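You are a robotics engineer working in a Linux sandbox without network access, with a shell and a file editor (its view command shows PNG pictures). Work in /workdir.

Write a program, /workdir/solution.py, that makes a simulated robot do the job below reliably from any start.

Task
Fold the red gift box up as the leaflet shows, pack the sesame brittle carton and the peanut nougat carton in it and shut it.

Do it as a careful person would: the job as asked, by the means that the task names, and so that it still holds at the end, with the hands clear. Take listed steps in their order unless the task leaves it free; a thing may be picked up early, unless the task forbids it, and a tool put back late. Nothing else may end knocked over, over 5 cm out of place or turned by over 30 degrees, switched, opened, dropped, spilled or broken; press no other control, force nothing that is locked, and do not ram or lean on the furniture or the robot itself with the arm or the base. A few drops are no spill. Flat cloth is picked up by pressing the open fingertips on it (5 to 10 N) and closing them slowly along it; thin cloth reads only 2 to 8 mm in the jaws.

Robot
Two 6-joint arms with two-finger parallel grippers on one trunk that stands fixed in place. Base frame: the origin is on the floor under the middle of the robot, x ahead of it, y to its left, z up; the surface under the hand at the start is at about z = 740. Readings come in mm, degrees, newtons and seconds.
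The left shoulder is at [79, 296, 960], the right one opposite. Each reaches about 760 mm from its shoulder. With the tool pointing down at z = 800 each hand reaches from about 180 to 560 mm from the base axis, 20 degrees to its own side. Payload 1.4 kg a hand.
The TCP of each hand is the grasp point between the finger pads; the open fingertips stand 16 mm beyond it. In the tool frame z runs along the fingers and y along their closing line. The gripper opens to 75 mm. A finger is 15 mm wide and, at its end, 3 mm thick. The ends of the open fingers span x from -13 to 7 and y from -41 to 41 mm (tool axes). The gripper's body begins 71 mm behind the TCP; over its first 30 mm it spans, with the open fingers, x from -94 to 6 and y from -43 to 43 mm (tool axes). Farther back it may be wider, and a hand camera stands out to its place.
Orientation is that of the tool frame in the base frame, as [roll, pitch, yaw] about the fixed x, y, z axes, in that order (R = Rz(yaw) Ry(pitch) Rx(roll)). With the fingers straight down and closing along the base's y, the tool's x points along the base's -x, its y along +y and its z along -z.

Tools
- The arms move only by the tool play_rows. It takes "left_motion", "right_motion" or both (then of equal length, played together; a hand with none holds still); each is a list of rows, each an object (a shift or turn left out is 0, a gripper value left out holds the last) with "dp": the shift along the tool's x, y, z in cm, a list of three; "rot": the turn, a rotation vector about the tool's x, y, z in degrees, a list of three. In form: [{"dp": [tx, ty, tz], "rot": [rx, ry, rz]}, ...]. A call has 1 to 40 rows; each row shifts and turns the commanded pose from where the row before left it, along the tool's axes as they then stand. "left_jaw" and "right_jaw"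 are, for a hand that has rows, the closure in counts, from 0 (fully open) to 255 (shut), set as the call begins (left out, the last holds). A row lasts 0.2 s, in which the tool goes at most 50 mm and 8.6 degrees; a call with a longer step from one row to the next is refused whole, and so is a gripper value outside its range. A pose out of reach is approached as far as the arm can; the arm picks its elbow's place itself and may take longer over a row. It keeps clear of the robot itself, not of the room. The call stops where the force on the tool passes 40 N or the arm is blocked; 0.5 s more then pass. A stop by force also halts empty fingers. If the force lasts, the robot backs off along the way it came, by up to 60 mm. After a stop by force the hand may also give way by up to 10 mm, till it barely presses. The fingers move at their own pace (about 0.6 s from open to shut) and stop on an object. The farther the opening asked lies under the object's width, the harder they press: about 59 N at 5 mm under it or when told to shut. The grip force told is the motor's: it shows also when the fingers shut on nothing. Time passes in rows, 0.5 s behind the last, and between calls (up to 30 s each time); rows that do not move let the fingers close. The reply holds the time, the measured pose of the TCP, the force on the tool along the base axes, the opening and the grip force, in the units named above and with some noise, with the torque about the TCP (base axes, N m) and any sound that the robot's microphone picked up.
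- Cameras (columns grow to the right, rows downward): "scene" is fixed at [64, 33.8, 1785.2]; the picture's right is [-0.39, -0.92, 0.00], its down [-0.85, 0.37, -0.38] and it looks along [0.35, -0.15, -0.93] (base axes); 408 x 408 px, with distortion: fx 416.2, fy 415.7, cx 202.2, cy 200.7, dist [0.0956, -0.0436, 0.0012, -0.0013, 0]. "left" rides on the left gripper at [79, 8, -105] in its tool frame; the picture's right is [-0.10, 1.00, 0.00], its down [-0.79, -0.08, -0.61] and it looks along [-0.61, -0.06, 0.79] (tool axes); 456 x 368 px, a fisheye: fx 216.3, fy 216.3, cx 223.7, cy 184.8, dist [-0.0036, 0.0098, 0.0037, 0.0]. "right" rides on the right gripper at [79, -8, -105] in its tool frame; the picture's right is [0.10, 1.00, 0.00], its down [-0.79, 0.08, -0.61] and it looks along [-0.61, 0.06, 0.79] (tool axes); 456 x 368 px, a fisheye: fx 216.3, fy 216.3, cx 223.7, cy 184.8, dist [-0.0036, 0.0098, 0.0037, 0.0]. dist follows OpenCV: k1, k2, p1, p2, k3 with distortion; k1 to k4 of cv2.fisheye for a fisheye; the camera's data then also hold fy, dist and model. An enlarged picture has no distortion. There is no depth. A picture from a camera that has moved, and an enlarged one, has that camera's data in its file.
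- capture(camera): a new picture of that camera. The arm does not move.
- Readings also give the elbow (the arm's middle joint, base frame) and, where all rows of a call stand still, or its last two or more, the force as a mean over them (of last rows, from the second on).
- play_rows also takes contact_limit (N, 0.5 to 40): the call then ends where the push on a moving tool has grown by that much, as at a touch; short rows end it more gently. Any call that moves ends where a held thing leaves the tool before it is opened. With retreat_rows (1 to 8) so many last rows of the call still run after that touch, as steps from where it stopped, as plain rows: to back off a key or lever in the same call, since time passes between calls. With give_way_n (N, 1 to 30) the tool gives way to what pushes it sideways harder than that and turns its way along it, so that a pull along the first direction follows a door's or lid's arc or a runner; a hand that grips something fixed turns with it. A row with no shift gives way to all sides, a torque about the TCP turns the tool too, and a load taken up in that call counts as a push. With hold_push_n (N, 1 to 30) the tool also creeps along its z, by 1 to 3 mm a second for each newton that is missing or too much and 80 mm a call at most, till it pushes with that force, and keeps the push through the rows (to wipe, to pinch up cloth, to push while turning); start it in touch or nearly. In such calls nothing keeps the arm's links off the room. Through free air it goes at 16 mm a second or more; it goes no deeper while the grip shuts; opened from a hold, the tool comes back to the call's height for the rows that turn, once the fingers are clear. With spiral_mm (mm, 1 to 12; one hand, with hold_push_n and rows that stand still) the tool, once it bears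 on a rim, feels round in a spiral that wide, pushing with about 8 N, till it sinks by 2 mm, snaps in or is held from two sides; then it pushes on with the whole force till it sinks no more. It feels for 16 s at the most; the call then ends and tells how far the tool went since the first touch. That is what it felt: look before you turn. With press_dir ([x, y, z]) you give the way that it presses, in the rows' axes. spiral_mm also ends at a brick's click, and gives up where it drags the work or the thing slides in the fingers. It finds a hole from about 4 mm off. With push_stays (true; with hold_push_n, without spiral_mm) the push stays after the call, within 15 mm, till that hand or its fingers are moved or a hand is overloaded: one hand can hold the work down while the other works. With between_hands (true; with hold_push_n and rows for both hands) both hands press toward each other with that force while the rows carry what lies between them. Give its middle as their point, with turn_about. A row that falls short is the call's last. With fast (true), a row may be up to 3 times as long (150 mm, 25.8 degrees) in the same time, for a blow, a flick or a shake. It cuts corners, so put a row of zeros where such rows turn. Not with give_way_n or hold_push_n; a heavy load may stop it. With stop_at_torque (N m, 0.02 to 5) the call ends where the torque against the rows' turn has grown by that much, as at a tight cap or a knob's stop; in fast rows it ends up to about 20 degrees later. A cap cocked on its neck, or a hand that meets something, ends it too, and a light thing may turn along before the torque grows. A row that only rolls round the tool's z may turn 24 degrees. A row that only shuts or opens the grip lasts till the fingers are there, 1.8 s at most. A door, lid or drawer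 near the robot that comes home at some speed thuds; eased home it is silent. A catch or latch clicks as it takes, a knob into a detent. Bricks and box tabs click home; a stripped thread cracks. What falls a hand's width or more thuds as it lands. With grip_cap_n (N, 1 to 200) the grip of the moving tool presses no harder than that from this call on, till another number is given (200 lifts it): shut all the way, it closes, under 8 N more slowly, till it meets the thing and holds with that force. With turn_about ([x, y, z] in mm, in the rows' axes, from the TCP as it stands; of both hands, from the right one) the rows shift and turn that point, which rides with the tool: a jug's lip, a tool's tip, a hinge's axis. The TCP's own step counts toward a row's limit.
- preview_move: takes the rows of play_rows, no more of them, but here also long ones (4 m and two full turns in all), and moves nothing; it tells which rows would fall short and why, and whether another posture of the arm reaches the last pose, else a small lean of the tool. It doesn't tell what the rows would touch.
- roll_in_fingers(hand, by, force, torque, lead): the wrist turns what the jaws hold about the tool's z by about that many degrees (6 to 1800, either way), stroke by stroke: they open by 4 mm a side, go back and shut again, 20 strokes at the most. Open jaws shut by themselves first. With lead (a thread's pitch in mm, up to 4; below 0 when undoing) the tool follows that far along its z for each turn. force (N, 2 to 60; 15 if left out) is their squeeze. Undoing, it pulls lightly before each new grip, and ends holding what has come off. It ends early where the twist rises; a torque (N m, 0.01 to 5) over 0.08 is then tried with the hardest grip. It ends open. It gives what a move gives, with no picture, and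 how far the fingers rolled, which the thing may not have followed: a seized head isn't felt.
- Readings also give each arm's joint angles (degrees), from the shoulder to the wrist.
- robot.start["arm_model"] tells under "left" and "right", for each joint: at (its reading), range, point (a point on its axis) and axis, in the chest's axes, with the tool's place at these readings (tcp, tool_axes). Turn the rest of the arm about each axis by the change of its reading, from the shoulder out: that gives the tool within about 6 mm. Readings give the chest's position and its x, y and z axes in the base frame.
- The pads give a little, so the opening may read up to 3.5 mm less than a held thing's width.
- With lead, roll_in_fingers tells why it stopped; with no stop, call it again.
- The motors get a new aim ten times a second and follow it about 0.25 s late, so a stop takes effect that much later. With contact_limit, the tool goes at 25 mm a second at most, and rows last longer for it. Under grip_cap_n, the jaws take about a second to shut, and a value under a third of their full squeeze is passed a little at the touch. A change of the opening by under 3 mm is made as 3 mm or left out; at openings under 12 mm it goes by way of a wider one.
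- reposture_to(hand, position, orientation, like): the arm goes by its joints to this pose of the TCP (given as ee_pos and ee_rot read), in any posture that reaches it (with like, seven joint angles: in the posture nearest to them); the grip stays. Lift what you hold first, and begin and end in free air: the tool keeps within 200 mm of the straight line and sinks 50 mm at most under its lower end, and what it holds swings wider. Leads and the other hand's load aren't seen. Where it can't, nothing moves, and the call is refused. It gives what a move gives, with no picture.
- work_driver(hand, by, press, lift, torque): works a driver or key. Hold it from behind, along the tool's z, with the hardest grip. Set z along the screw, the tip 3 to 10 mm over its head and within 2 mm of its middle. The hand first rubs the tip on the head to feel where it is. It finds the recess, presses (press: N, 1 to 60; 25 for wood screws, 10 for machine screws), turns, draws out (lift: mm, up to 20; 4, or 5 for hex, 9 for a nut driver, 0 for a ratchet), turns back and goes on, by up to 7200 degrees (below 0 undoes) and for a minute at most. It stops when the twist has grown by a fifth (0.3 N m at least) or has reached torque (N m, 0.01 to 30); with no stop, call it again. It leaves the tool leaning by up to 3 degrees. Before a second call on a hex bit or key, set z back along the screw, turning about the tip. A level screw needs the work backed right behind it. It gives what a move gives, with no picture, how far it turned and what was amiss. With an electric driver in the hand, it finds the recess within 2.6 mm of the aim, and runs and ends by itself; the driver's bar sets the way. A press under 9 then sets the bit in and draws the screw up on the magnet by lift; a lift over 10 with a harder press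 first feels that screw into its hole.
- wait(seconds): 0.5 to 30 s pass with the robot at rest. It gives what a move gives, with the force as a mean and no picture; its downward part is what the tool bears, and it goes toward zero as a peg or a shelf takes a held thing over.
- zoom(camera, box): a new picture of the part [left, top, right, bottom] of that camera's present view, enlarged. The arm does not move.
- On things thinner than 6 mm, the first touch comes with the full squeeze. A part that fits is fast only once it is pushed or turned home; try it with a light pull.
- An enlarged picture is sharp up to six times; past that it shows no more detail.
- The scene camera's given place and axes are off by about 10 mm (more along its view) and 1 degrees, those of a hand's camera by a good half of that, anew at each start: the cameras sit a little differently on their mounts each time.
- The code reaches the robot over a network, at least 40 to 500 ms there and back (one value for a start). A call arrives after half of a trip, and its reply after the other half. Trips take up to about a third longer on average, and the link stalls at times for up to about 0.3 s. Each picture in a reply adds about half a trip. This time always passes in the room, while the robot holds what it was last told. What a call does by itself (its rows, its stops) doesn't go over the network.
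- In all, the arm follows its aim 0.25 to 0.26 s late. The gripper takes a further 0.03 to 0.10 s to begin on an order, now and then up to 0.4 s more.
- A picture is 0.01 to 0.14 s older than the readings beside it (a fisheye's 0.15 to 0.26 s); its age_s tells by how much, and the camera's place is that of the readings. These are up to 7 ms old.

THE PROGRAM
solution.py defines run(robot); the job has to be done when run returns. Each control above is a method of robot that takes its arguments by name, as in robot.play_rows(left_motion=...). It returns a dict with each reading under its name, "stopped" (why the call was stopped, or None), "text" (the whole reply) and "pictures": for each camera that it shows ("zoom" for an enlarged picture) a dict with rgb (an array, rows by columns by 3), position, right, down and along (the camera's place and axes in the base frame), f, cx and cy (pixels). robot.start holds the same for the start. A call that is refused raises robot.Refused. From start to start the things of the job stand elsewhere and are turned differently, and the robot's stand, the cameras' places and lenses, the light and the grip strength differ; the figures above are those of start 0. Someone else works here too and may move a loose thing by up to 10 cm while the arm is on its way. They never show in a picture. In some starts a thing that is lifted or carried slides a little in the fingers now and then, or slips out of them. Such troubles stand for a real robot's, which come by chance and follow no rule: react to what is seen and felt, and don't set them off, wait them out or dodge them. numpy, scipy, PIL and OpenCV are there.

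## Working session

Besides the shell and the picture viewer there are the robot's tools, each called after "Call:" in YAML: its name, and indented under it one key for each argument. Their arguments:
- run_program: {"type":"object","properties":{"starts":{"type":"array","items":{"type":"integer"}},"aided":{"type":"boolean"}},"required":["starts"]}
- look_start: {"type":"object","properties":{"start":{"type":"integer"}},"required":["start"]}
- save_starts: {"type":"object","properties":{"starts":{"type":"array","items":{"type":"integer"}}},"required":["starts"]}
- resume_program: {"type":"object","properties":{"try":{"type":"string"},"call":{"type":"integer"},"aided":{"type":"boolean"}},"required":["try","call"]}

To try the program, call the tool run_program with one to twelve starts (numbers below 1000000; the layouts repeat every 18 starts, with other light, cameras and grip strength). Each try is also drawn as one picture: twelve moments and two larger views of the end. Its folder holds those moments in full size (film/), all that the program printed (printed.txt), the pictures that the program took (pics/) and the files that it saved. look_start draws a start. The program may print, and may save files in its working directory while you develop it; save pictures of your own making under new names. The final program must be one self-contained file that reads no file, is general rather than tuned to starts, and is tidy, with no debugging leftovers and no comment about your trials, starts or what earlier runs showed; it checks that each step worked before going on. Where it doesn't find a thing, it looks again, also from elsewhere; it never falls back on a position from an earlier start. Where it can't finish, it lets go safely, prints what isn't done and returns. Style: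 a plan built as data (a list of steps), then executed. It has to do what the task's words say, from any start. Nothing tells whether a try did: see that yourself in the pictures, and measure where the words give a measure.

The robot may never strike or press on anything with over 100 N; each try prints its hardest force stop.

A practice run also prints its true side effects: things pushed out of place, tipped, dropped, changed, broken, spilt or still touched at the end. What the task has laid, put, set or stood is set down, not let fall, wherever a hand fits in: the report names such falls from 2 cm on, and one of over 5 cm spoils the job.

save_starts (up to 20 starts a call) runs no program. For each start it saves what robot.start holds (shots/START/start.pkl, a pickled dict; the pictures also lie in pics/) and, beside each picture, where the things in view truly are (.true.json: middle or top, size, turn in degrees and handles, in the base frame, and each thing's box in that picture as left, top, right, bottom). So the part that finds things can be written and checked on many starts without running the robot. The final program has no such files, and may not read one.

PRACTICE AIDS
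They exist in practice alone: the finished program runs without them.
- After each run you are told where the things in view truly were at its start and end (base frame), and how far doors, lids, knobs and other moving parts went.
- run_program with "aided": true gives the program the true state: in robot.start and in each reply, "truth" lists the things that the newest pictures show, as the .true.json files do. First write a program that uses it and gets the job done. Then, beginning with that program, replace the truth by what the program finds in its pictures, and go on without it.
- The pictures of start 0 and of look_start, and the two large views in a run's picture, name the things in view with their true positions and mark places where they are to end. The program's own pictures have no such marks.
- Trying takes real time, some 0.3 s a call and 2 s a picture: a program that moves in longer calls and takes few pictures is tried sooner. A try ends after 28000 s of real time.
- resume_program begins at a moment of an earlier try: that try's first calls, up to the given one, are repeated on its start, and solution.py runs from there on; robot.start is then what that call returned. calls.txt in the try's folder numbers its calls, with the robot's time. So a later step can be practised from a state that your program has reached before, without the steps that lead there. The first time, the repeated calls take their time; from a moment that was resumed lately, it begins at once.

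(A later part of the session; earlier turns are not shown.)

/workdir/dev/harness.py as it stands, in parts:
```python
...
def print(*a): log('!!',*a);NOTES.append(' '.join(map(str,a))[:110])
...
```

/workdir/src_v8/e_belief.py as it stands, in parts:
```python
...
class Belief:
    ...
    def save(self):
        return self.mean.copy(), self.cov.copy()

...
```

View /workdir/runs/094_start3003/film.png

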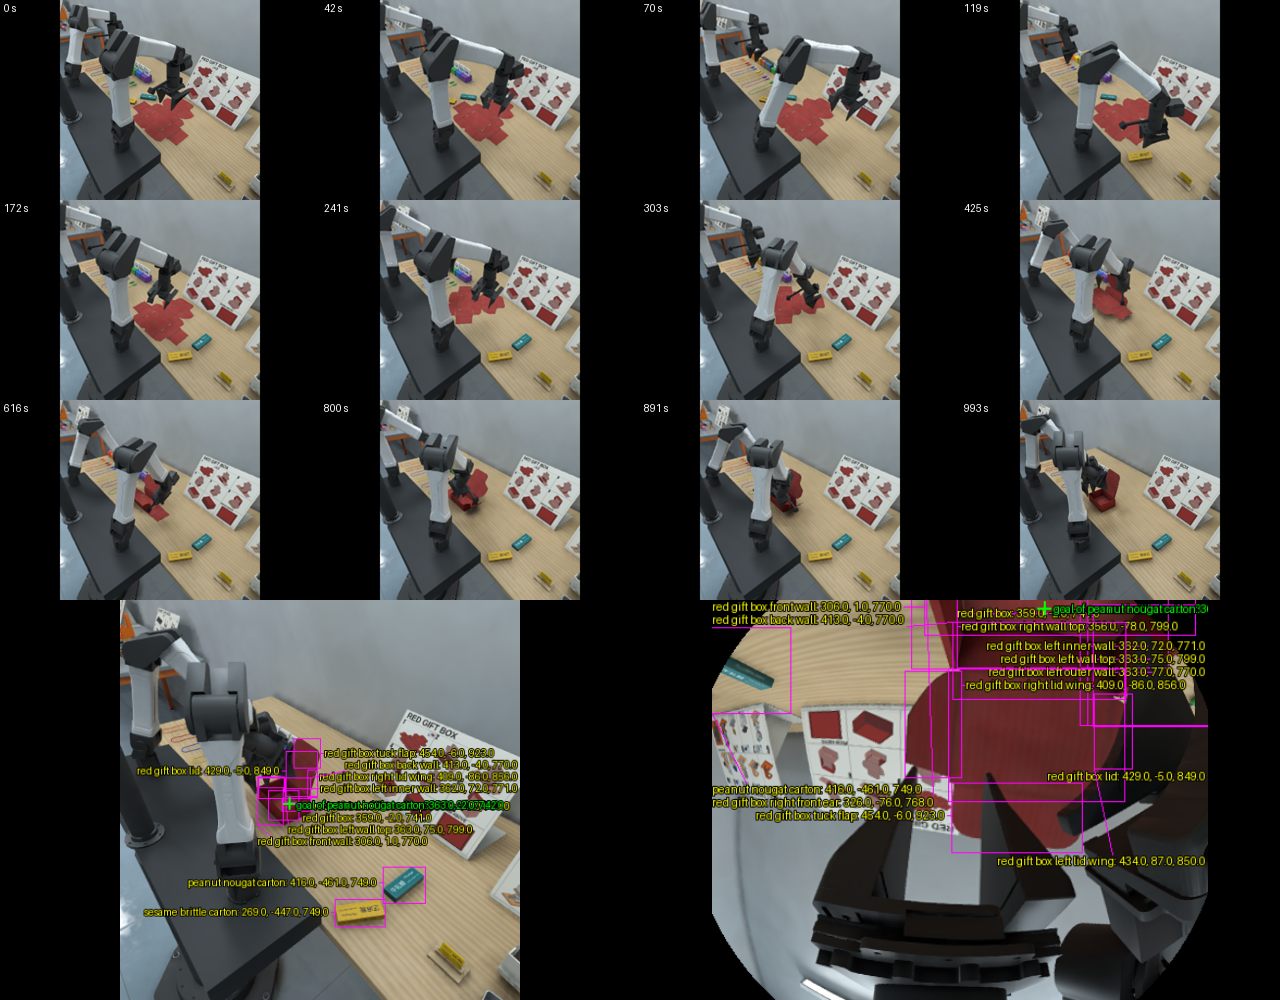

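```bash
cd /workdir; ls runs/094_start3003/pics | awk -F_ '$1>=296 && $1<=350' | head -40; ls shots | head -50; cat src/i_bench.py
```

```text
300_left.json
300_left.png
301_right.json
301_right.png
303_left.json
303_left.png
304_right.json
304_right.png
312_left.json
312_left.png
314_right.json
314_right.png
317_right.json
317_right.png
329_left.json
329_left.png
330_right.json
330_right.png
333_right.json
333_right.png
345_left.json
345_left.png
346_right.json
346_right.png
349_left.json
349_left.png
0
1
10
11
12
13
14
15
16
17
18
19
2
20
21
22
23
24
25
26
27
28
29
3
30
31
32
33
34
35
4
5
6
7
8
9
# ---------------------------------------------------------------- looking, carrying and shifting

HELD = TIP - [0, 0, 2]      # the point of the tool that is in the middle of a carton
LEANS = (14, 26, 2, 36, -10, -22)       # with which a carton may be taken; only those above 0 fit into the box
CARRY_HEIGHT = 38
MIDDLE = vec(350, 0, -90)   # a frame between the hands


def other(hand):
    return HANDS[hand == 'left']


class Bench:
    """The table with the box and the cartons on it, as the hands see and shift them."""

    def __init__(self, robot):
        self.rig = Rig(robot)
        self.belief, self.go = self.rig.belief, self.rig.go
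        self.table = None
        self.cartons = {}           # name: pose and size, of those that have been found
        self.packed = {}            # name: place across the box, of those that have been seen to lie in it
        self.carried = None         # the hand that holds a carton and its waypoints since it took it
        self.unfinished = Counter()     # how often a hand, with a lean, has not got a carton up
        self.shots = []             # those of the last look
        self.loose = []             # creases that the step under way may have left at any angle
        self.moved = 0.0            # how far the box was from where the last look expected it
        self.belief.mean[Belief.BOX] = MIDDLE

    def angle(self, fold):
        return self.belief.angle(fold)

    def stand(self):
        """A frame at the box, as far as both hands can comfortably follow it."""
        x, y, yaw = self.belief.pose
        return vec(np.clip(x, 280, 420), np.clip(y, -70, 50), np.clip(wrap(yaw + 90), -12, 12) - 90)

    def make_way(self, hand, *places):
        """Takes the other hand well away from one that is to work at these places."""
        side = 1 if hand == 'right' else -1
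        beyond = np.clip(max(side * place[1] for place in places), 0, 120)
        self.go({other(hand): [ASIDE]}, MIDDLE + vec(0, side * beyond, 0), jaws={other(hand): 75})

    # ------------------------------------------------------------ looking

    def views(self, poses):
        """A shot from each of these poses with each hand."""
        shots = []
        for pose in poses:
            self.watch(pose=pose)
            for hand in HANDS:
                shots.append(self.rig.shot(hand))
                self.rig.learn_fingers(shots[-1])
        return shots

    def survey(self):
        """Finds the flat blank, maps the table and finds the cartons."""
        shots = self.views(SURVEY)
        self.belief.put_in_room(shots)
        self.belief.mean[Belief.BOX] = seek_box(shots, self.belief.shape, (400, -70), 160, range(0, 360, 15))
        self.belief.loosen(15)
        if np.median([self.belief.fit(shot) for shot in shots]) < 0.6:
            raise Setback('the blank was not found')
        shots += self.learn_arms() + self.views([OUTWARD])
        self.belief.put_in_room(shots)
        self.table = Table(shots)
        for name in CARTONS:
            self.find_carton(name, shots)
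            self.table.make_free(*self.cartons[name])

    def learn_arms(self):
        """Shows the flat blank to each hand from several sides, which tells how its arm truly stands."""
        shots, frame = [], self.stand()
        for hand in HANDS:
            self.make_way(hand, frame)
            for pose in CLOSE_VIEWS:
                if self.rig.ease(hand, [in_room(hand, pose, frame)], 75) > 0:
                    self.go({hand: [pose]}, frame, rest=1)
                    shots += self.look([hand], drift=0.2)
                    self.rig.learn_fingers(shots[-1])
        self.watch()
        return shots

    def watch(self, hands=HANDS, pose=WATCH):
        self.go({hand: [pose] for hand in hands}, self.stand(), jaws=dict.fromkeys(hands, 75), rest=2, roughly=True)
        for hand in hands:
            self.rig.start_afresh(hand)

    def look(self, hands=HANDS, drift=2.0, expect=None):
        """Learns how the box stands from new pictures; expect has the likely angles of creases just bent.

        If the box is not about where and as it should be, it is sought.
        """
        belief = self.belief
        for fold, angle in (expect or {}).items():
            if belief.free[FOLDS.index(fold)]:
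                belief.assume(fold, angle, 10)
        shots = self.shots = [self.rig.shot(hand) for hand in hands]
        before, expected = belief.pose, belief.save()
        share = match_box(belief, shots, drift)
        if share < 0.8:
            first = belief.save()
            belief.restore(expected)
            belief.put_in_room(shots)
            belief.mean[Belief.BOX] = seek_box(shots, belief.shape, before, 110, before[2] + np.arange(-45, 46, 15))
            self.doubt_creases()
            second = match_box(belief, shots, 10)
            if max(share, second) < 0.6:
                belief.restore(expected)
                raise Setback('the box does not look as it should')
            if second < share + 0.04:
                belief.restore(first)
        self.moved = np.abs(belief.pose - before).max()
        return shots

    def doubt_creases(self):
        for fold in self.loose:
            if self.belief.free[FOLDS.index(fold)]:
                self.belief.assume(fold, self.angle(fold), 25)

    def check_unmoved(self, hand):
        """A last look before the hand touches the box."""
        self.look([hand], drift=4)
        if self.moved > 20:
            raise Setback('the box has moved')

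    def find_box(self):
        """Looks at the box anew, trusting little of what was believed, and from elsewhere if need be."""
        for pose in (WATCH, OTHER_WATCH, *SURVEY):
            self.watch(pose=pose)
            self.doubt_creases()
            try:
                return self.look(drift=10)
            except Setback:
                continue
        raise Setback('the box was not found')

    def panels(self, height):
        """The outlines, in the room, of those panels of the box that rise above this height."""
        return [points for points in placed(self.belief.shape.rings(), self.belief.pose) if points[:, 2].max() > TABLE + height]

    def seek(self, name, shots):
        self.belief.put_in_room(shots)
        return seek_carton(shots, name, self.table, self.panels(25))

    def find_carton(self, name, shots=()):
        """Finds a carton in these shots, or else in new ones from above."""
        self.cartons.pop(name, None)
        for poses in ((), SURVEY, (OUTWARD, OTHER_WATCH)):
            found = self.seek(name, self.views(poses) if poses else shots)
            if found:
                self.cartons[name] = found
                x, y, _ = self.belief.to_box(vec(found[0][:2], TABLE))
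                if abs(x) < 45 and abs(y) < 60 and self.angle('left inner') > 80:
                    self.packed[name] = y
                return
        raise Setback(f'the {name} carton was not found')

    def check_cartons(self):
        """Seeks each loose carton that is lost or that the last look showed somewhere else."""
        seen = {name: self.seek(name, self.shots) for name in self.cartons.keys() - self.packed}
        for name in sorted(set(CARTONS).difference(self.packed)):
            if name not in seen or seen[name] and np.linalg.norm((seen[name][0] - self.cartons[name][0])[:2]) > 35:
                self.find_carton(name)

    # ------------------------------------------------------------ letting go

    def withdraw(self):
        """Puts back what is carried and takes the hands off the card: last the one that has been holding it still."""
        rig = self.rig
        if self.carried:
            (hand, trail), self.carried = self.carried, None
            self.attempt(rig.jaws, {hand: 0}, grip_cap_n=20)
            if rig.opening(hand) > 10:
                back = [shifted(w, z=max(0, TABLE + 92 - w[2])) for w in [rig.present(hand, HELD)] + trail[::-1]]
                self.attempt(rig.move, {hand: back + [shifted(trail[0], z=12)]})
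                self.attempt(rig.move, {hand: trail[:1]}, speed=20)
        for hand in sorted(HANDS, key=lambda hand: hand not in rig.working):
            here, opening = rig.present(hand), rig.opening(hand)
            if here[2] < TABLE + 145:
                jaws = {hand: np.clip(opening + 10, 38, 75) if opening > 0.5 else 0}
                self.attempt(rig.move, {hand: [backed_off(here, 0)]}, jaws=jaws, rest=3, grip_cap_n=200)
                self.attempt(rig.move, {hand: [backed_off(here, 50)]}, speed=50)
                self.attempt(rig.move, {hand: [shifted(rig.present(hand), z=max(0, TABLE + 160 - rig.present(hand)[2]))]})

    @staticmethod
    def attempt(move, *arguments, **options):
        """Makes a move that may well fall short."""
        try:
            move(*arguments, roughly=True, **options)
        except Setback as setback:
            print('while letting go:', setback)

    # ------------------------------------------------------------ the cartons

    def grasp(self, hand, pose, height, lean):
        """The waypoint, in the room, of a hand that has a carton by its long sides, leaning toward its camera.

        Far from its shoulder the hand also leans a little across the carton.
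        """
        easiest = self.rig.natural(hand, pose) + (-10 if hand == 'left' else 10)
        heading = easiest + wrap(pose[2] - easiest, 180)
        along, across = turn(UP, heading)[:2, :2].T
        home = self.rig.arms[hand].points[0][:2] - pose[:2]
        side_lean = np.interp(np.linalg.norm(home), [450, 510], [0, 9]) * (unit(home) @ across)
        return aim(vec(pose[:2], TABLE + height), heading, lean * along + side_lean * across, point=HELD)

    def stretch(self, hand, places):
        """How far these places are from a hand's shoulder; inf for those well over on the other hand's side."""
        distance = np.linalg.norm(places[..., :2] - self.rig.arms[hand].points[0][:2], axis=-1)
        return np.where(places[..., 1] * (1 if hand == 'right' else -1) < 110, distance, np.inf)

    def ease_at(self, pose, hand, lean):
        """The ease with which a hand takes or leaves a carton at this pose."""
        if self.stretch(hand, pose) > 620:
            return -50
        return self.rig.ease(hand, [self.grasp(hand, pose, height, lean) for height in (9, 50, 110)], 62)

    def ways_to_take(self, pose, hands=HANDS, leans=LEANS, least=0):
        """Each hand and lean with which a carton at this pose can be taken, the easiest first."""
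        ease = {way: self.ease_at(pose, *way) for way in product(hands, leans)}
        return sorted((way for way in ease if ease[way] > least), key=lambda way: (self.unfinished[way], -min(ease[way], 8)))

    def ways_to_pack(self, pose, least=0):
        return self.ways_to_take(pose, ['left' if pose[1] > 0 else 'right'], [lean for lean in LEANS if lean > 0], least)

    def take(self, name, hand, lean, goal):
        """Comes down on a carton that is to go to a goal, looking as it goes, and lifts it; returns its size as it lay."""
        rig, height = self.rig, 110
        self.unfinished[hand, lean] += 1
        self.make_way(hand, self.cartons[name][0], goal)
        self.go({hand: [BESIDE_BOX]}, MIDDLE)
        for _ in range(5):
            before = self.cartons.pop(name)[0]
            rig.move({hand: [self.grasp(hand, before, height, lean)]}, jaws={hand: 62}, rest=2, grip_cap_n=20)
            found = self.seek(name, [rig.shot(hand)])
            if not found:
                raise Setback(f'the {name} carton is not where it was')
            pose, size = self.cartons[name] = found
            near = np.linalg.norm(pose[:2] - before[:2]) < 12 and abs(wrap(pose[2] - before[2], 180)) < 10
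            if near and height < 110:
                break
            height = 50 if near else 110
        else:
            raise Setback(f'the {name} carton does not lie still')
        taken = self.grasp(hand, pose, 9, lean)
        rig.move({hand: [shifted(taken, z=28)]})
        rig.move({hand: [taken]}, speed=40, rest=1)
        del self.cartons[name]
        rig.jaws({hand: 0}, grip_cap_n=20)
        if not size[1] - 6 < rig.opening(hand) < size[1] + 3:
            raise Setback(f'the fingers missed the {name} carton')
        self.carried = hand, [taken]
        self.carry(name, size, [shifted(taken, z=CARRY_HEIGHT - 9)])
        self.unfinished[hand, lean] -= 1
        return size

    def carry(self, name, size, path, **options):
        hand, trail = self.carried
        self.rig.move({hand: path}, **options)
        trail += path
        if self.rig.opening(hand) < size[1] - 6:
            raise Setback(f'the {name} carton has slipped out')

    def set_down(self, name, size, down, away):
        """Lowers the carried carton to a waypoint, lets go, leaves by a path and sees where it lies."""
        hand = self.carried[0]
        self.carry(name, size, [shifted(down, z=8)], speed=60)
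        self.carry(name, size, [pushing(down, (0, 0, 0.5))], speed=20, rest=1)
        if TABLE + self.rig.felt(hand, HELD)[2] > down[2] + 22:
            raise Setback(f'the {name} carton has not come down')
        self.carried = None
        self.rig.move({hand: [down]}, jaws={hand: size[1] + 8}, rest=3)
        self.rig.move({hand: away}, speed=80, rest=1)
        self.rig.jaws({hand: 75})
        self.find_carton(name, [self.rig.shot(hand)])

    def parking(self, name, start, taken):
        """A hand, its lean and a free place off the taken cells for a carton that lies at start, or None."""
        table = self.table
        things = 1 - table.free | table.layer([points for key, (pose, size) in self.cartons.items() if key != name
                                               for points in placed(cuboid(size), pose)])
        raised = table.clearance(table.layer(self.panels(25)))
        cells = np.argwhere(table.free)
        places = table.CORNER + table.CELL * cells[(cells % 2 == 0).all(1)]
        poses = np.vstack([np.c_[places, np.full(len(places), yaw)] for yaw in (0, 30, 60, 90, 120, 150)])
        outline = np.array([(x, y) for x in np.linspace(-56, 56, 9) for y in (-20, 0, 20)])
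        along = np.c_[cos(poses[:, 2]), sin(poses[:, 2])]
        points = poses[:, None, :2] + outline[:, :1] * along[:, None] + outline[:, 1:] * along[:, None, ::-1] * [-1, 1]
        from_things = (table.read(table.clearance(things), points) - 8 - 14 * (np.abs(outline[:, 0]) < 30)).min(1)
        from_box = table.read(table.clearance(taken), points).min(1) - 8
        gaps = table.read(raised, np.linspace(start[:2], poses[:, :2], 12))
        ways = self.ways_to_take(start) or self.ways_to_take(start, least=-8)
        if not ways:
            raise Setback(f'the {name} carton is out of reach')
        stretch = np.min([self.stretch(hand, poses) for hand in {hand for hand, _ in ways}], 0)
        fit = (np.minimum(from_things, from_box) >= 0) & (gaps.min(0) > np.minimum(gaps[0] - 4, 65)) & (stretch < 580)
        merit = np.minimum(from_things, 20) / 2 + np.minimum(from_box, 24) / 2 - np.maximum(stretch - 480, 0) / 8
        merit -= np.linalg.norm(poses[:, :2] - start[:2], axis=1) / 50
        for _ in range(150):
            if not fit.any():
                break
            pose = poses[np.argmax(np.where(fit, merit, -np.inf))]
            way = next((way for way in ways if self.ease_at(pose, *way) > 3), None)
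            if way and self.ways_to_pack(pose, 3):
                return *way, pose
            fit &= (np.abs(poses - pose) > 20).any(1)
        return None

    def moves_off(self, name, taken):
        """The moves that get a carton off these cells: one, or two by way of the middle, which both hands reach."""
        start = self.cartons[name][0]
        direct = self.parking(name, start, taken)
        if direct:
            return [direct]
        halfway = self.parking(name, start, self.table.layer(self.panels(5)) | self.table.aside)
        onward = halfway and self.parking(name, halfway[2], taken)
        return [halfway, onward] if onward else []

    def clear(self, needed, wanted):
        """Puts the cartons off the cells that are needed now and, where there is room, off those wanted later."""
        self.check_cartons()
        for name in sorted(self.cartons.keys() - self.packed, key=lambda name: -abs(self.cartons[name][0][1])):
            pose, size = self.cartons[name]
            under = self.table.layer(placed(cuboid(size), pose))
            must_go = (under & needed).any() or not self.ways_to_pack(pose)
            moves = self.moves_off(name, needed | wanted) if must_go or (under & wanted).any() else []
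            if must_go and not moves:
                moves = self.moves_off(name, needed)
                if not moves:
                    raise Setback(f'there is no room for the {name} carton')
            for move in moves:
                self.park(name, *move)

    def park(self, name, hand, lean, pose):
        size, down = self.take(name, hand, lean, pose), self.grasp(hand, pose, 9, lean)
        self.carry(name, size, [shifted(down, z=CARRY_HEIGHT - 9)])
        self.set_down(name, size, down, [shifted(down, z=100)])
        self.go({hand: [BESIDE_BOX]}, MIDDLE)
        self.watch()
        self.look(drift=4)

    # ------------------------------------------------------------ the box's place

    def work_pose(self, place):
        """The box's pose at a place, as far as the table has room."""
        outline = np.vstack(placed(place.shape.rings(), vec(0, 0, place.yaw)))
        farthest = self.table.back - outline[:, 0].max() - 12
        return vec(max(self.table.front + place.inset, min(place.x, farthest)), 0, place.yaw)

    def work_room(self, place, pose):
        """The cells that the box and the hands need at a place, with the box at this pose."""
        hands = [np.array([(x0, y0, 0), (x1, y0, 0), (x1, y1, 0), (x0, y1, 0)]) for x0, x1, y0, y1 in place.hand_room]
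        return self.table.layer(placed(place.shape.rings() + hands, pose))

    def route(self, goal):
        """Poses by which the box gets to a goal: to its depth and square first, then sideways."""
        pose = self.belief.pose
        swing = wrap(goal[2] - pose[2])
        strokes = int(np.ceil(abs(swing) / 45)) * (abs(swing) > 12)
        turns = [vec(goal[0], pose[1], pose[2] + swing * k / strokes) for k in range(1, strokes + 1)]
        return [pose] + turns + [vec(goal[:2], pose[2] + swing)]

    def arrange(self, places):
        """Brings the box to the first of these places and clears the room for it, and for the others if it can."""
        place, goal = places[0], self.work_pose(places[0])
        wanted = np.any([self.work_room(later, self.work_pose(later)) for later in places], 0)
        for _ in range(9):
            if (np.abs(wrap(self.belief.pose - goal)) < place.slack * vec(1, 1.5, 1 / 3)).all():
                return self.clear(self.work_room(place, self.belief.pose), wanted)
            route, rings = self.route(goal), self.belief.shape.rings()
            poses = [pose for a, b in zip(route, route[1:]) for pose in np.linspace(a, b, 12)]
            swept = self.table.layer([points for pose in poses for points in placed(rings, pose)])
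            self.clear(cv2.dilate(swept, np.ones((3, 3))), wanted)
            if np.abs(self.belief.pose - route[0]).max() < 10:
                flat = self.angle('left outer') + self.angle('right outer') < 15
                (self.drag if flat else self.shove if self.angle('lid') > 12 else self.pull)(route[1])
                self.belief.mean[Belief.BOX] = route[1]
                self.watch()
                self.look(drift=10)
        raise Setback('the box did not come to its place')

    def drag_track(self, hand, goal, ahead, lean_out):
        """The waypoints of a hand that slides the blank to a pose; it touches so far ahead and leans so much more away."""
        start, side = self.belief.pose, 1 if hand == 'left' else -1
        swing = goal[2] - start[2]
        if self.angle('back') > 15:
            spot = turn(UP, start[2]) @ vec(-178 * side, -15, 0)
        elif max(self.angle('front'), self.angle('right wing')) > 4:
            spot = turn(UP, start[2] + np.clip(wrap(-90 - swing / 2 - start[2]), -22, 22)) @ vec(-100 * side, 0, 0)
        else:
            spot = turn(UP, -swing / 2) @ vec(ahead, 92 * side, 0)
        track = []
        for t in np.linspace(0, 1, int(abs(swing) / 8) + 3):
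            at = vec((start + t * (goal - start))[:2], TABLE + 0.6) + turn(UP, swing * t) @ spot
            stretch = np.linalg.norm((at - self.rig.arms[hand].points[0])[:2])
            heading, lean = 180 - 80 * side, (lean_out - np.interp(stretch, [400, 660], [0, 30]), 28 * side)
            track.append(aim(at, heading, lean, point=lowest(heading, lean)))
        return track

    def drag(self, goal, press=3.5):
        """Slides the blank to a pose under the fingertips of both hands."""
        def ease(hand, track):
            return min(4, rig.ease(hand, [track[0], shifted(track[0], z=45), shifted(track[0], z=100), track[-1]], 75))

        rig, touch, slide = self.rig, {}, {}
        for hand in HANDS:
            tracks = [self.drag_track(hand, goal, *way) for way in ((0, 0), (25, 0), (45, 0), (45, 12), (-25, -5), (-45, -10))]
            touch[hand] = max(tracks, key=partial(ease, hand))
            ways = np.diff(touch[hand], axis=0)[:, :3]
            ways /= np.maximum(np.linalg.norm(ways, axis=1, keepdims=True), 3)
            slide[hand] = [pushing(w, 0.55 * (press + 1) * way - press * UP) for w, way in zip(touch[hand][1:], ways)]
        rig.move({hand: [shifted(touch[hand][0], z=100), shifted(touch[hand][0], z=45)] for hand in HANDS}, rest=2,
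                 jaws=dict.fromkeys(HANDS, 0), grip_cap_n=200)
        self.look(drift=4)
        if self.moved > 12:
            raise Setback('the box has moved')
        rig.move({hand: [shifted(touch[hand][0], z=9)] for hand in HANDS}, speed=80)
        rig.move({hand: [touch[hand][0], pushing(touch[hand][0], -press * UP)] for hand in HANDS}, speed=20)
        rig.move({hand: slide[hand] + [pushing(touch[hand][-1], -press * UP)] for hand in HANDS}, speed=50)
        rig.move({hand: [shifted(touch[hand][-1], z=z) for z in (10, 100)] for hand in HANDS})

    def pinch(self, poses, eased=None, **options):
        """Shuts the fingers of each hand at its waypoint and feels that they have card between them.

        Their first touch comes with the full squeeze; then it is eased to this force, if one is given.
        """
        self.go({hand: [pose] for hand, pose in poses.items()}, jaws=dict.fromkeys(poses, 0), rest=5, grip_cap_n=200, **options)
        for hand in poses:
            if not 0.5 < self.rig.opening(hand) < 5:
                raise Setback(f'the {hand} fingers missed the card')
        if eased:
            self.rig.jaws(dict.fromkeys(poses, 0), grip_cap_n=eased)

    def pinch_front_wall(self, hand):
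        """Takes the front wall between the fingers, which also sets it upright."""
        y = -53.5 - 40 * cos(self.angle('front'))
        self.go({hand: [wall_pinch(y, 100)]}, jaws={hand: 40})
        self.go({hand: [wall_pinch(y)]}, speed=80)
        self.pinch({hand: wall_pinch()}, speed=25)

    def free_front_wall(self, hand):
        self.go({hand: [wall_pinch()]}, jaws={hand: 40}, rest=2)
        self.go({hand: [wall_pinch(z=105)]})
        self.watch([hand])

    def pull(self, goal):
        """Moves the half-folded box to a pose by its front wall."""
        hand = 'right' if self.belief.pose[1] < 40 else 'left'
        self.pinch_front_wall(hand)
        self.go({hand: [pushing(wall_pinch(z=39), 0.3 * UP)]}, goal, speed=40)
        self.belief.mean[Belief.BOX] = goal
        self.free_front_wall(hand)

    def shove(self, goal):
        """Moves the box to a pose between both hands, for its lid hangs over the front wall."""
        over = shifted(side_hold(40), z=70)
        self.go(dict.fromkeys(HANDS, [over, side_hold(20)]), jaws=dict.fromkeys(HANDS, 60))
        self.go(dict.fromkeys(HANDS, [side_hold(), side_hold(0, 4)]), speed=30)
        self.go(dict.fromkeys(HANDS, [side_hold(0, 4)]), goal, speed=40)
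        self.go(dict.fromkeys(HANDS, [side_hold(20), over]), goal)
```

View /workdir/runs/094_start3003/map.png

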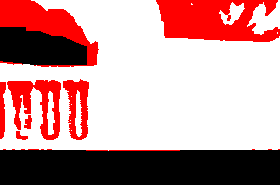

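```bash
cd /workdir; python3 - <<'E'
from PIL import Image
import glob
fs=['shots/15/pics/000_scene.png','runs/094_start3003/pics/312_left.png','runs/094_start3003/pics/314_right.png']
import os
print([ (f,os.path.exists(f)) for f in fs]); print(os.listdir('shots/15'), os.listdir('shots/15/pics') if os.path.exists('shots/15/pics') else '')
ims=[Image.open(f).convert('RGB') for f in fs if os.path.exists(f)]
ims=[i.resize((int(i.width*700/i.height),700)) for i in ims]
W=sum(i.width for i in ims); o=Image.new('RGB',(W,700)); x=0
for i in ims: o.paste(i,(x,0)); x+=i.width
o.save('/tmp/v.png')
E
cat src/y_plan.py src/z_run.py src/a_head.py; cat src/g_find.py | sed -n 1,200p
```

```text
[('shots/15/pics/000_scene.png', True), ('runs/094_start3003/pics/312_left.png', True), ('runs/094_start3003/pics/314_right.png', True)]
['start.pkl', 'pics'] ['000_scene.png', '000_left.json', '000_left.png', '000_scene.json', '000_scene.true.json', '000_right.true.json', '000_right.png', '000_left.true.json', '000_right.json']
# ---------------------------------------------------------------- the plan

Step = namedtuple('Step', 'name action place creases check needs', defaults=[None])
# Where the box is to stand, at least inset from the table's front edge; its shape there, and where the hands come low.
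Place = namedtuple('Place', 'x yaw inset slack shape hand_room')
ROUND_THE_BOX = [(-170, 170, -125, 112)]
ASKEW = Place(370, -128, 100, 17, folded(), [(-60, 10, -135, -100), (110, 145, 150, 200)])
FOR_LIFTING = Place(394, -90, 62, 14, folded(), [(0, 230, 100, 230)])
FOR_BACK_WALL = FOR_LIFTING._replace(shape=folded(back=60, lid=-10))
FOR_FRONT_WALL = Place(396, -90, 62, 14, folded(back=88), [(0, 100, -135, -100)])
FOR_EARS = Place(364, -90, 62, 13, folded(back=88, front=88), ROUND_THE_BOX)
FOR_SIDE_WALLS = FOR_EARS._replace(x=368, slack=20, hand_room=[(-245, 245, -60, 40)])
FOR_LID = Place(364, -90, 62, 14, folded(back=88, front=88, outer=88), ROUND_THE_BOX)
ROUGHLY = FOR_LID._replace(x=368, slack=20)
FOR_SHUTTING = FOR_LID._replace(x=358, slack=32)
TRIES = 7


def bent(*limits):
    """A check that each of these creases, given with its least angle, is bent at least so far."""
    return lambda job: all(job.angle(fold) >= least for fold, least in limits)


def make_plan():
    """The steps in their order: name, action, the box's place, the creases moved, the check, and a step that must still hold."""
    plan = [Step('find the blank and the cartons', Job.survey, None, [], lambda job: len(job.cartons) == len(CARTONS)),
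            Step('learn how the arms stand', Job.calibrate, ASKEW, [], lambda job: job.arms_known),
            Step('lift a wing', Job.lift_wing, ASKEW, ['right wing'], bent(('right wing', 7))),
            Step('lift the front wall', Job.lift_front_wall, ASKEW, ['front'], bent(('front', 18))),
            Step('lift the back wall', Job.raise_back_wall, FOR_LIFTING, ['back', 'lid', 'right wing'], bent(('back', 40))),
            Step('raise the back wall', Job.raise_back_wall, FOR_BACK_WALL, ['back', 'lid', 'right wing'], bent(('back', 83))),
            Step('raise the front wall', Job.raise_front_wall, FOR_FRONT_WALL, ['front'], bent(('front', 78)))]
    plan += [Step(f'fold the {side} {wall} ear in', partial(Job.fold_ear, hand=side, wall=wall), FOR_EARS,
                  [f'{side} {wall} ear', wall], bent((f'{side} {wall} ear', 72)))
             for side in ('right', 'left') for wall in ('back', 'front')]
    plan += [Step(f'raise the {side} side wall', partial(Job.raise_side_wall, side=side), FOR_SIDE_WALLS,
                  [side + ' outer', 'front'], bent((side + ' outer', 30))) for side in ('right', 'left')]
    plan += [Step(f'roll the {side} inner wall in', partial(Job.lock_side_wall, side=side), ROUGHLY,
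                  [f'{side} {part}' for part in ('outer', 'top', 'inner', 'wing')], partial(Job.locked, side=side))
             for side in ('left', 'right')]
    lid = ['lid', 'tuck', 'left wing', 'right wing']
    plan += [Step(f'pack the {name} carton', partial(Job.pack, name=name), ROUGHLY, lid, lambda job, name=name: name in job.packed)
             for name in CARTONS]
    plan += [Step('fold the wings', Job.fold_wings, FOR_LID, lid, bent(('left wing', 42), ('right wing', 42))),
             Step('fold the tuck', Job.fold_tuck, FOR_LID, lid, bent(('tuck', 60))),
             Step('lead the wings into the box', Job.enter_wings, FOR_LID, lid,
                  bent(('lid', 28), ('left wing', 75), ('right wing', 75)))]
    return plan + [Step('shut the lid', Job.shut_lid, FOR_SHUTTING, lid, bent(('lid', 84)), needs=plan[-1])]


def carry_out(job, step, later):
    """Does a step till its check is met, and returns whether it is; later are the steps that follow."""
    sure = True
    for tries_left in range(TRIES, -1, -1):
        try:
            if job.table and not sure:
                job.find_box()
            sure = False
            if step.check(job) or not tries_left or step.needs and not carry_out(job, step.needs, later):
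                break
            job.loose = step.creases
            if step.place:
                job.arrange([each.place for each in [step] + later])
            expected = step.action(job)
            job.watch()
            job.look(drift=4, expect=expected)
            sure = step.check(job)
        except Exception as trouble:        # whatever it was, the hands let go before anything else is tried
            print(f'{step.name}: {trouble!r}')
            job.withdraw()
    return step.check(job)


def run(robot):
    job, plan = Job(robot), make_plan()
    for number, step in enumerate(plan):
        if not carry_out(job, step, plan[number + 1:]):
            job.withdraw()
            print('Not done:', '; '.join(step.name for step in plan[number:]))
            return
    print('The box is folded, packed and shut.')
"""Folds the red gift box from its flat blank, packs the two cartons and shuts the lid.

Lengths are in mm and angles in degrees. The box frame has its origin in the middle of the box's floor,
on the table, with y toward the lid and z up.
"""
from collections import Counter, namedtuple
from functools import cached_property, partial
from itertools import combinations, product

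import cv2
import numpy as np
from scipy.spatial.transform import Rotation

HANDS = ('left', 'right')
TABLE = 740.0
UP = np.array([0.0, 0.0, 1.0])


class Setback(Exception):
    """Something did not go as planned; the step may be tried again."""


def vec(*parts):
    return np.hstack(parts).astype(float)


def unit(v):
    return v / (np.linalg.norm(v, axis=-1, keepdims=True) + 1e-12)


def turn(axis, degrees):
    x, y, z = axis
    k = np.array([[0, -z, y], [z, 0, -x], [-y, x, 0]])
    a = np.radians(degrees)
    return np.eye(3) + np.sin(a) * k + (1 - np.cos(a)) * k @ k


def matrix(rotvec):
    return turn(unit(np.asarray(rotvec, float)), np.linalg.norm(rotvec))


def rotvec(rot):
    return np.degrees(Rotation.from_matrix(rot).as_rotvec())


def wrap(angle, period=360):
    return (angle + period / 2) % period - period / 2


def cos(degrees):
    return np.cos(np.radians(degrees))


def sin(degrees):
    return np.sin(np.radians(degrees))


def tool(heading, lean_x=0.0, lean_y=0.0):
    """Fingers down with the camera toward heading, then the wrist leaned toward x and y."""
    return matrix([-lean_y, lean_x, 0]) @ turn(UP, heading) @ np.diag([1.0, -1.0, -1.0])


# ---------------------------------------------------------------- finding things

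CARTON = np.array([112.0, 40.0, 18.0])
CARTONS = ('sesame brittle', 'peanut nougat')


def climb(score, start, steps, rounds):
    """The best value near start, and where it is, found in ever shorter steps along each variable."""
    best, at, steps = score(start), start, vec(steps)
    for _ in range(rounds):
        for _ in range(8):
            before = best
            for step in np.diag(steps)[steps > 0]:
                for trial in (at + step, at - step):
                    value = score(trial)
                    if value > best:
                        best, at = value, trial
                        break
            if best == before:
                break
        steps = steps / 2
    return best, at


def placed(rings, pose):
    rot, shift = turn(UP, pose[2]), vec(pose[:2], TABLE)
    return [points @ rot.T + shift for points in rings]


class Silhouette:
    """How well outlines, put at a pose [x, y, yaw] on the table, cover a thing's colour in some shots.

    Screens are the outlines of what may hide the thing.
    """

    def __init__(self, shots, thing, screens=()):
        self.shots = [(shot, np.maximum(shot.evidence(thing), shot.inside(screens) - np.float32(1))) for shot in shots]

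    def sums(self, rings, pose):
        """The sum of the evidence within the outlines, and the number of pixels that it rests on."""
        rings = placed(rings, pose)
        values = np.concatenate([evidence[shot.inside(rings)] for shot, evidence in self.shots])
        return values.sum(), np.count_nonzero(values)

    def score(self, rings, pose):
        return self.sums(rings, pose)[0]

    def best_pose(self, rings, poses, keep, steps):
        """Climbs from the best few of these poses."""
        poses = sorted(poses, key=lambda pose: -self.score(rings, pose))[:keep]
        return max((climb(lambda pose: self.score(rings, pose), vec(pose), steps, 4) for pose in poses),
                   key=lambda found: found[0])


def seek_box(shots, shape, around, reach, yaws):
    """The pose, within reach of a place and near one of the yaws, at which this shape covers the most red."""
    offsets = np.linspace(-reach, reach, 5)
    poses = [(around[0] + x, around[1] + y, yaw) for x in offsets for y in offsets for yaw in yaws]
    return Silhouette(shots, 'box').best_pose(shape.rings(), poses, 6, (reach / 5, reach / 5, 8))[1]


def match_box(belief, shots, drift):
    """Brings the believed box onto the red in these shots; returns the share of its outline that then fits."""
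    belief.put_in_room(shots)
    silhouette = Silhouette(shots, 'box')
    expected = belief.mean[belief.BLANK].copy()
    spread = vec(drift, drift, drift / 2.5, np.sqrt(np.diag(belief.cov)[belief.ANGLES]))
    doubtful = np.flatnonzero(spread[3:] > 4) + 3

    def score(state):
        surprise = np.log1p(((state - expected) / spread) ** 2).sum()
        surprise += 5 * np.abs(state[3:] - np.clip(state[3:], *FOLD_RANGES.T)).sum()
        return silhouette.score(Shape(state[3:]).rings(), state[:3]) - 40 * surprise

    steps = np.zeros(len(expected))
    steps[:3], steps[doubtful] = (6, 6, 3), 8
    state = climb(score, expected, steps, 2)[1]
    for i in doubtful:
        trials = [vec(state[:i], angle, state[i + 1:]) for angle in range(*FOLD_RANGES[i - 3], 8)]
        state = max([state] + trials, key=score)
    for pair in combinations(np.flatnonzero(spread[3:] > 15), 2):
        if CARRIED[pair[1] + 1, pair[0]]:
            trials = np.tile(state, (100, 1))
            trials[:, np.add(pair, 3)] = list(product(*(np.linspace(*FOLD_RANGES[i], 10) for i in pair)))
            state = max((climb(score, trial, steps * (spread > 15), 2) for trial in [state] + sorted(trials, key=score)[-3:]),
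                        key=lambda found: found[0])[1]
    belief.mean[belief.BLANK] = climb(score, state, steps, 4)[1]
    belief.loosen(max(drift, np.linalg.norm(belief.pose - expected[:3]) / 3))
    return np.mean([belief.fit(shot) for shot in shots])


class Table:
    """A map of the table top: where it is, where it is free, and from where to where it is clear ahead."""
    CELL = 4.0
    CORNER = np.array([40.0, -560.0])

    def __init__(self, shots):
        cells = np.moveaxis(np.indices((185, 280)), 0, -1)
        points = np.dstack([self.CORNER + cells * self.CELL, np.full(cells.shape[:2], TABLE)])
        bare, covered, other = np.zeros((3, *cells.shape[:2]), 'u1')
        for shot in shots:
            pixels, colours = shot.project(points), shot.colours
            seen, plain = shot.shows(pixels), sample((colours['table'] | colours['box']).astype('u1'), pixels)
            bare += seen & plain
            covered += seen & (plain == 0) & (sample(shot.dark, pixels) == 0)
            other |= seen & sample(colours['other'].astype('u1'), pixels)
        covered = cv2.morphologyEx((2 * covered > bare).astype('u1'), cv2.MORPH_OPEN, np.ones((3, 3)))
        bare = cv2.morphologyEx(cv2.morphologyEx(np.sign(bare), cv2.MORPH_OPEN, np.ones((3, 3))), cv2.MORPH_CLOSE, np.ones((3, 3)))
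        self.top = cv2.morphologyEx(bare, cv2.MORPH_CLOSE, np.ones((19, 19)))
        self.free, self.other = bare & (1 - (other | covered)), other
        self.x, self.aside = points[:, 0, 0], np.abs(points[0, :, 1]) > 130
        self.front = np.median(self.x[np.argmax(self.top[:, ~self.aside], 0)])

    @property
    def back(self):
        blocked = (self.free[:, ~self.aside] == 0) & (self.x > self.front + 330)[:, None] | (self.x == self.x[-1])[:, None]
        return np.percentile(self.x[np.argmax(blocked, 0)], 30)

    def make_free(self, pose, size):
        """Takes a carton off the map, and with it the table that it hid."""
        near, around = (self.layer(placed(cuboid(size + [more, more, 0]), pose)) for more in (30, 90))
        self.free |= near | around & self.top & (1 - self.other)

    def read(self, layer, points):
        """A layer's values at these points of the room; 0 off the map."""
        cells = np.round((points[..., :2] - self.CORNER) / self.CELL).astype(int)
        nearest = np.clip(cells, 0, np.subtract(layer.shape, 1))
        return layer[nearest[..., 0], nearest[..., 1]] * (cells == nearest).all(-1)

    def layer(self, rings):
        """The cells within these outlines."""
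        layer = np.zeros_like(self.free)
        for points in rings:
            cells = (points[:, :2] - self.CORNER) / self.CELL
            cv2.fillPoly(layer, [np.round(cells[:, ::-1] * 8).astype('i4')], 1, shift=3)
        return layer

    def clearance(self, taken):
        """How far each cell is from the nearest one that is taken."""
        return np.minimum(cv2.distanceTransform((taken == 0).astype('u1'), cv2.DIST_L2, 5), 250) * self.CELL


def cuboid(size):
    """The outlines of the top and the sides of a block that stands on the table."""
    foot = np.array([[1, 1, 0], [-1, 1, 0], [-1, -1, 0], [1, -1, 0]]) * size / 2
    top = foot + size * UP
    return [ring(top, 40)] + [ring(np.array([foot[i - 1], foot[i], top[i], top[i - 1]]), 40) for i in range(4)]


def seek_carton(shots, name, table, screens):
    """The pose [x, y, yaw] of a carton and its size as it lies, or None."""
    poses = []
    for shot in shots:
        mask = cv2.morphologyEx(shot.colours[name].astype('u1'), cv2.MORPH_CLOSE, np.ones((3, 3)))
        _, labels, stats, _ = cv2.connectedComponentsWithStats(cv2.erode(mask, np.ones((3, 3))))
        for label in np.argsort(-stats[1:, cv2.CC_STAT_AREA])[:6] + 1:
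            points = shot.on_level(np.argwhere(labels == label)[:, ::-1], TABLE + 14)[:, :2]
            if len(points) > 40 and table.read(table.top, points).mean() > 0.7:
                poses += [vec(points.mean(0) + shift * along, np.degrees(np.arctan2(along[1], along[0])))
                          for along in np.linalg.eigh(np.cov(points.T))[1].T for shift in (0, -42, 42)]
    if not poses:
        return None
    silhouette = Silhouette(shots, name, screens)
    flat, on_edge = CARTON, CARTON[[0, 2, 1]]
    score, pose = silhouette.best_pose(cuboid(flat), poses, 3, (8, 8, 8))
    other_score, other_pose = silhouette.best_pose(cuboid(on_edge), [pose], 1, (8, 8, 8))
    pose, size = (other_pose, on_edge) if other_score > 1.05 * score else (pose, flat)
    score, pixels = silhouette.sums(cuboid(size), pose)
    return (pose, size) if score > max(0.45 * pixels, 150) else None
```

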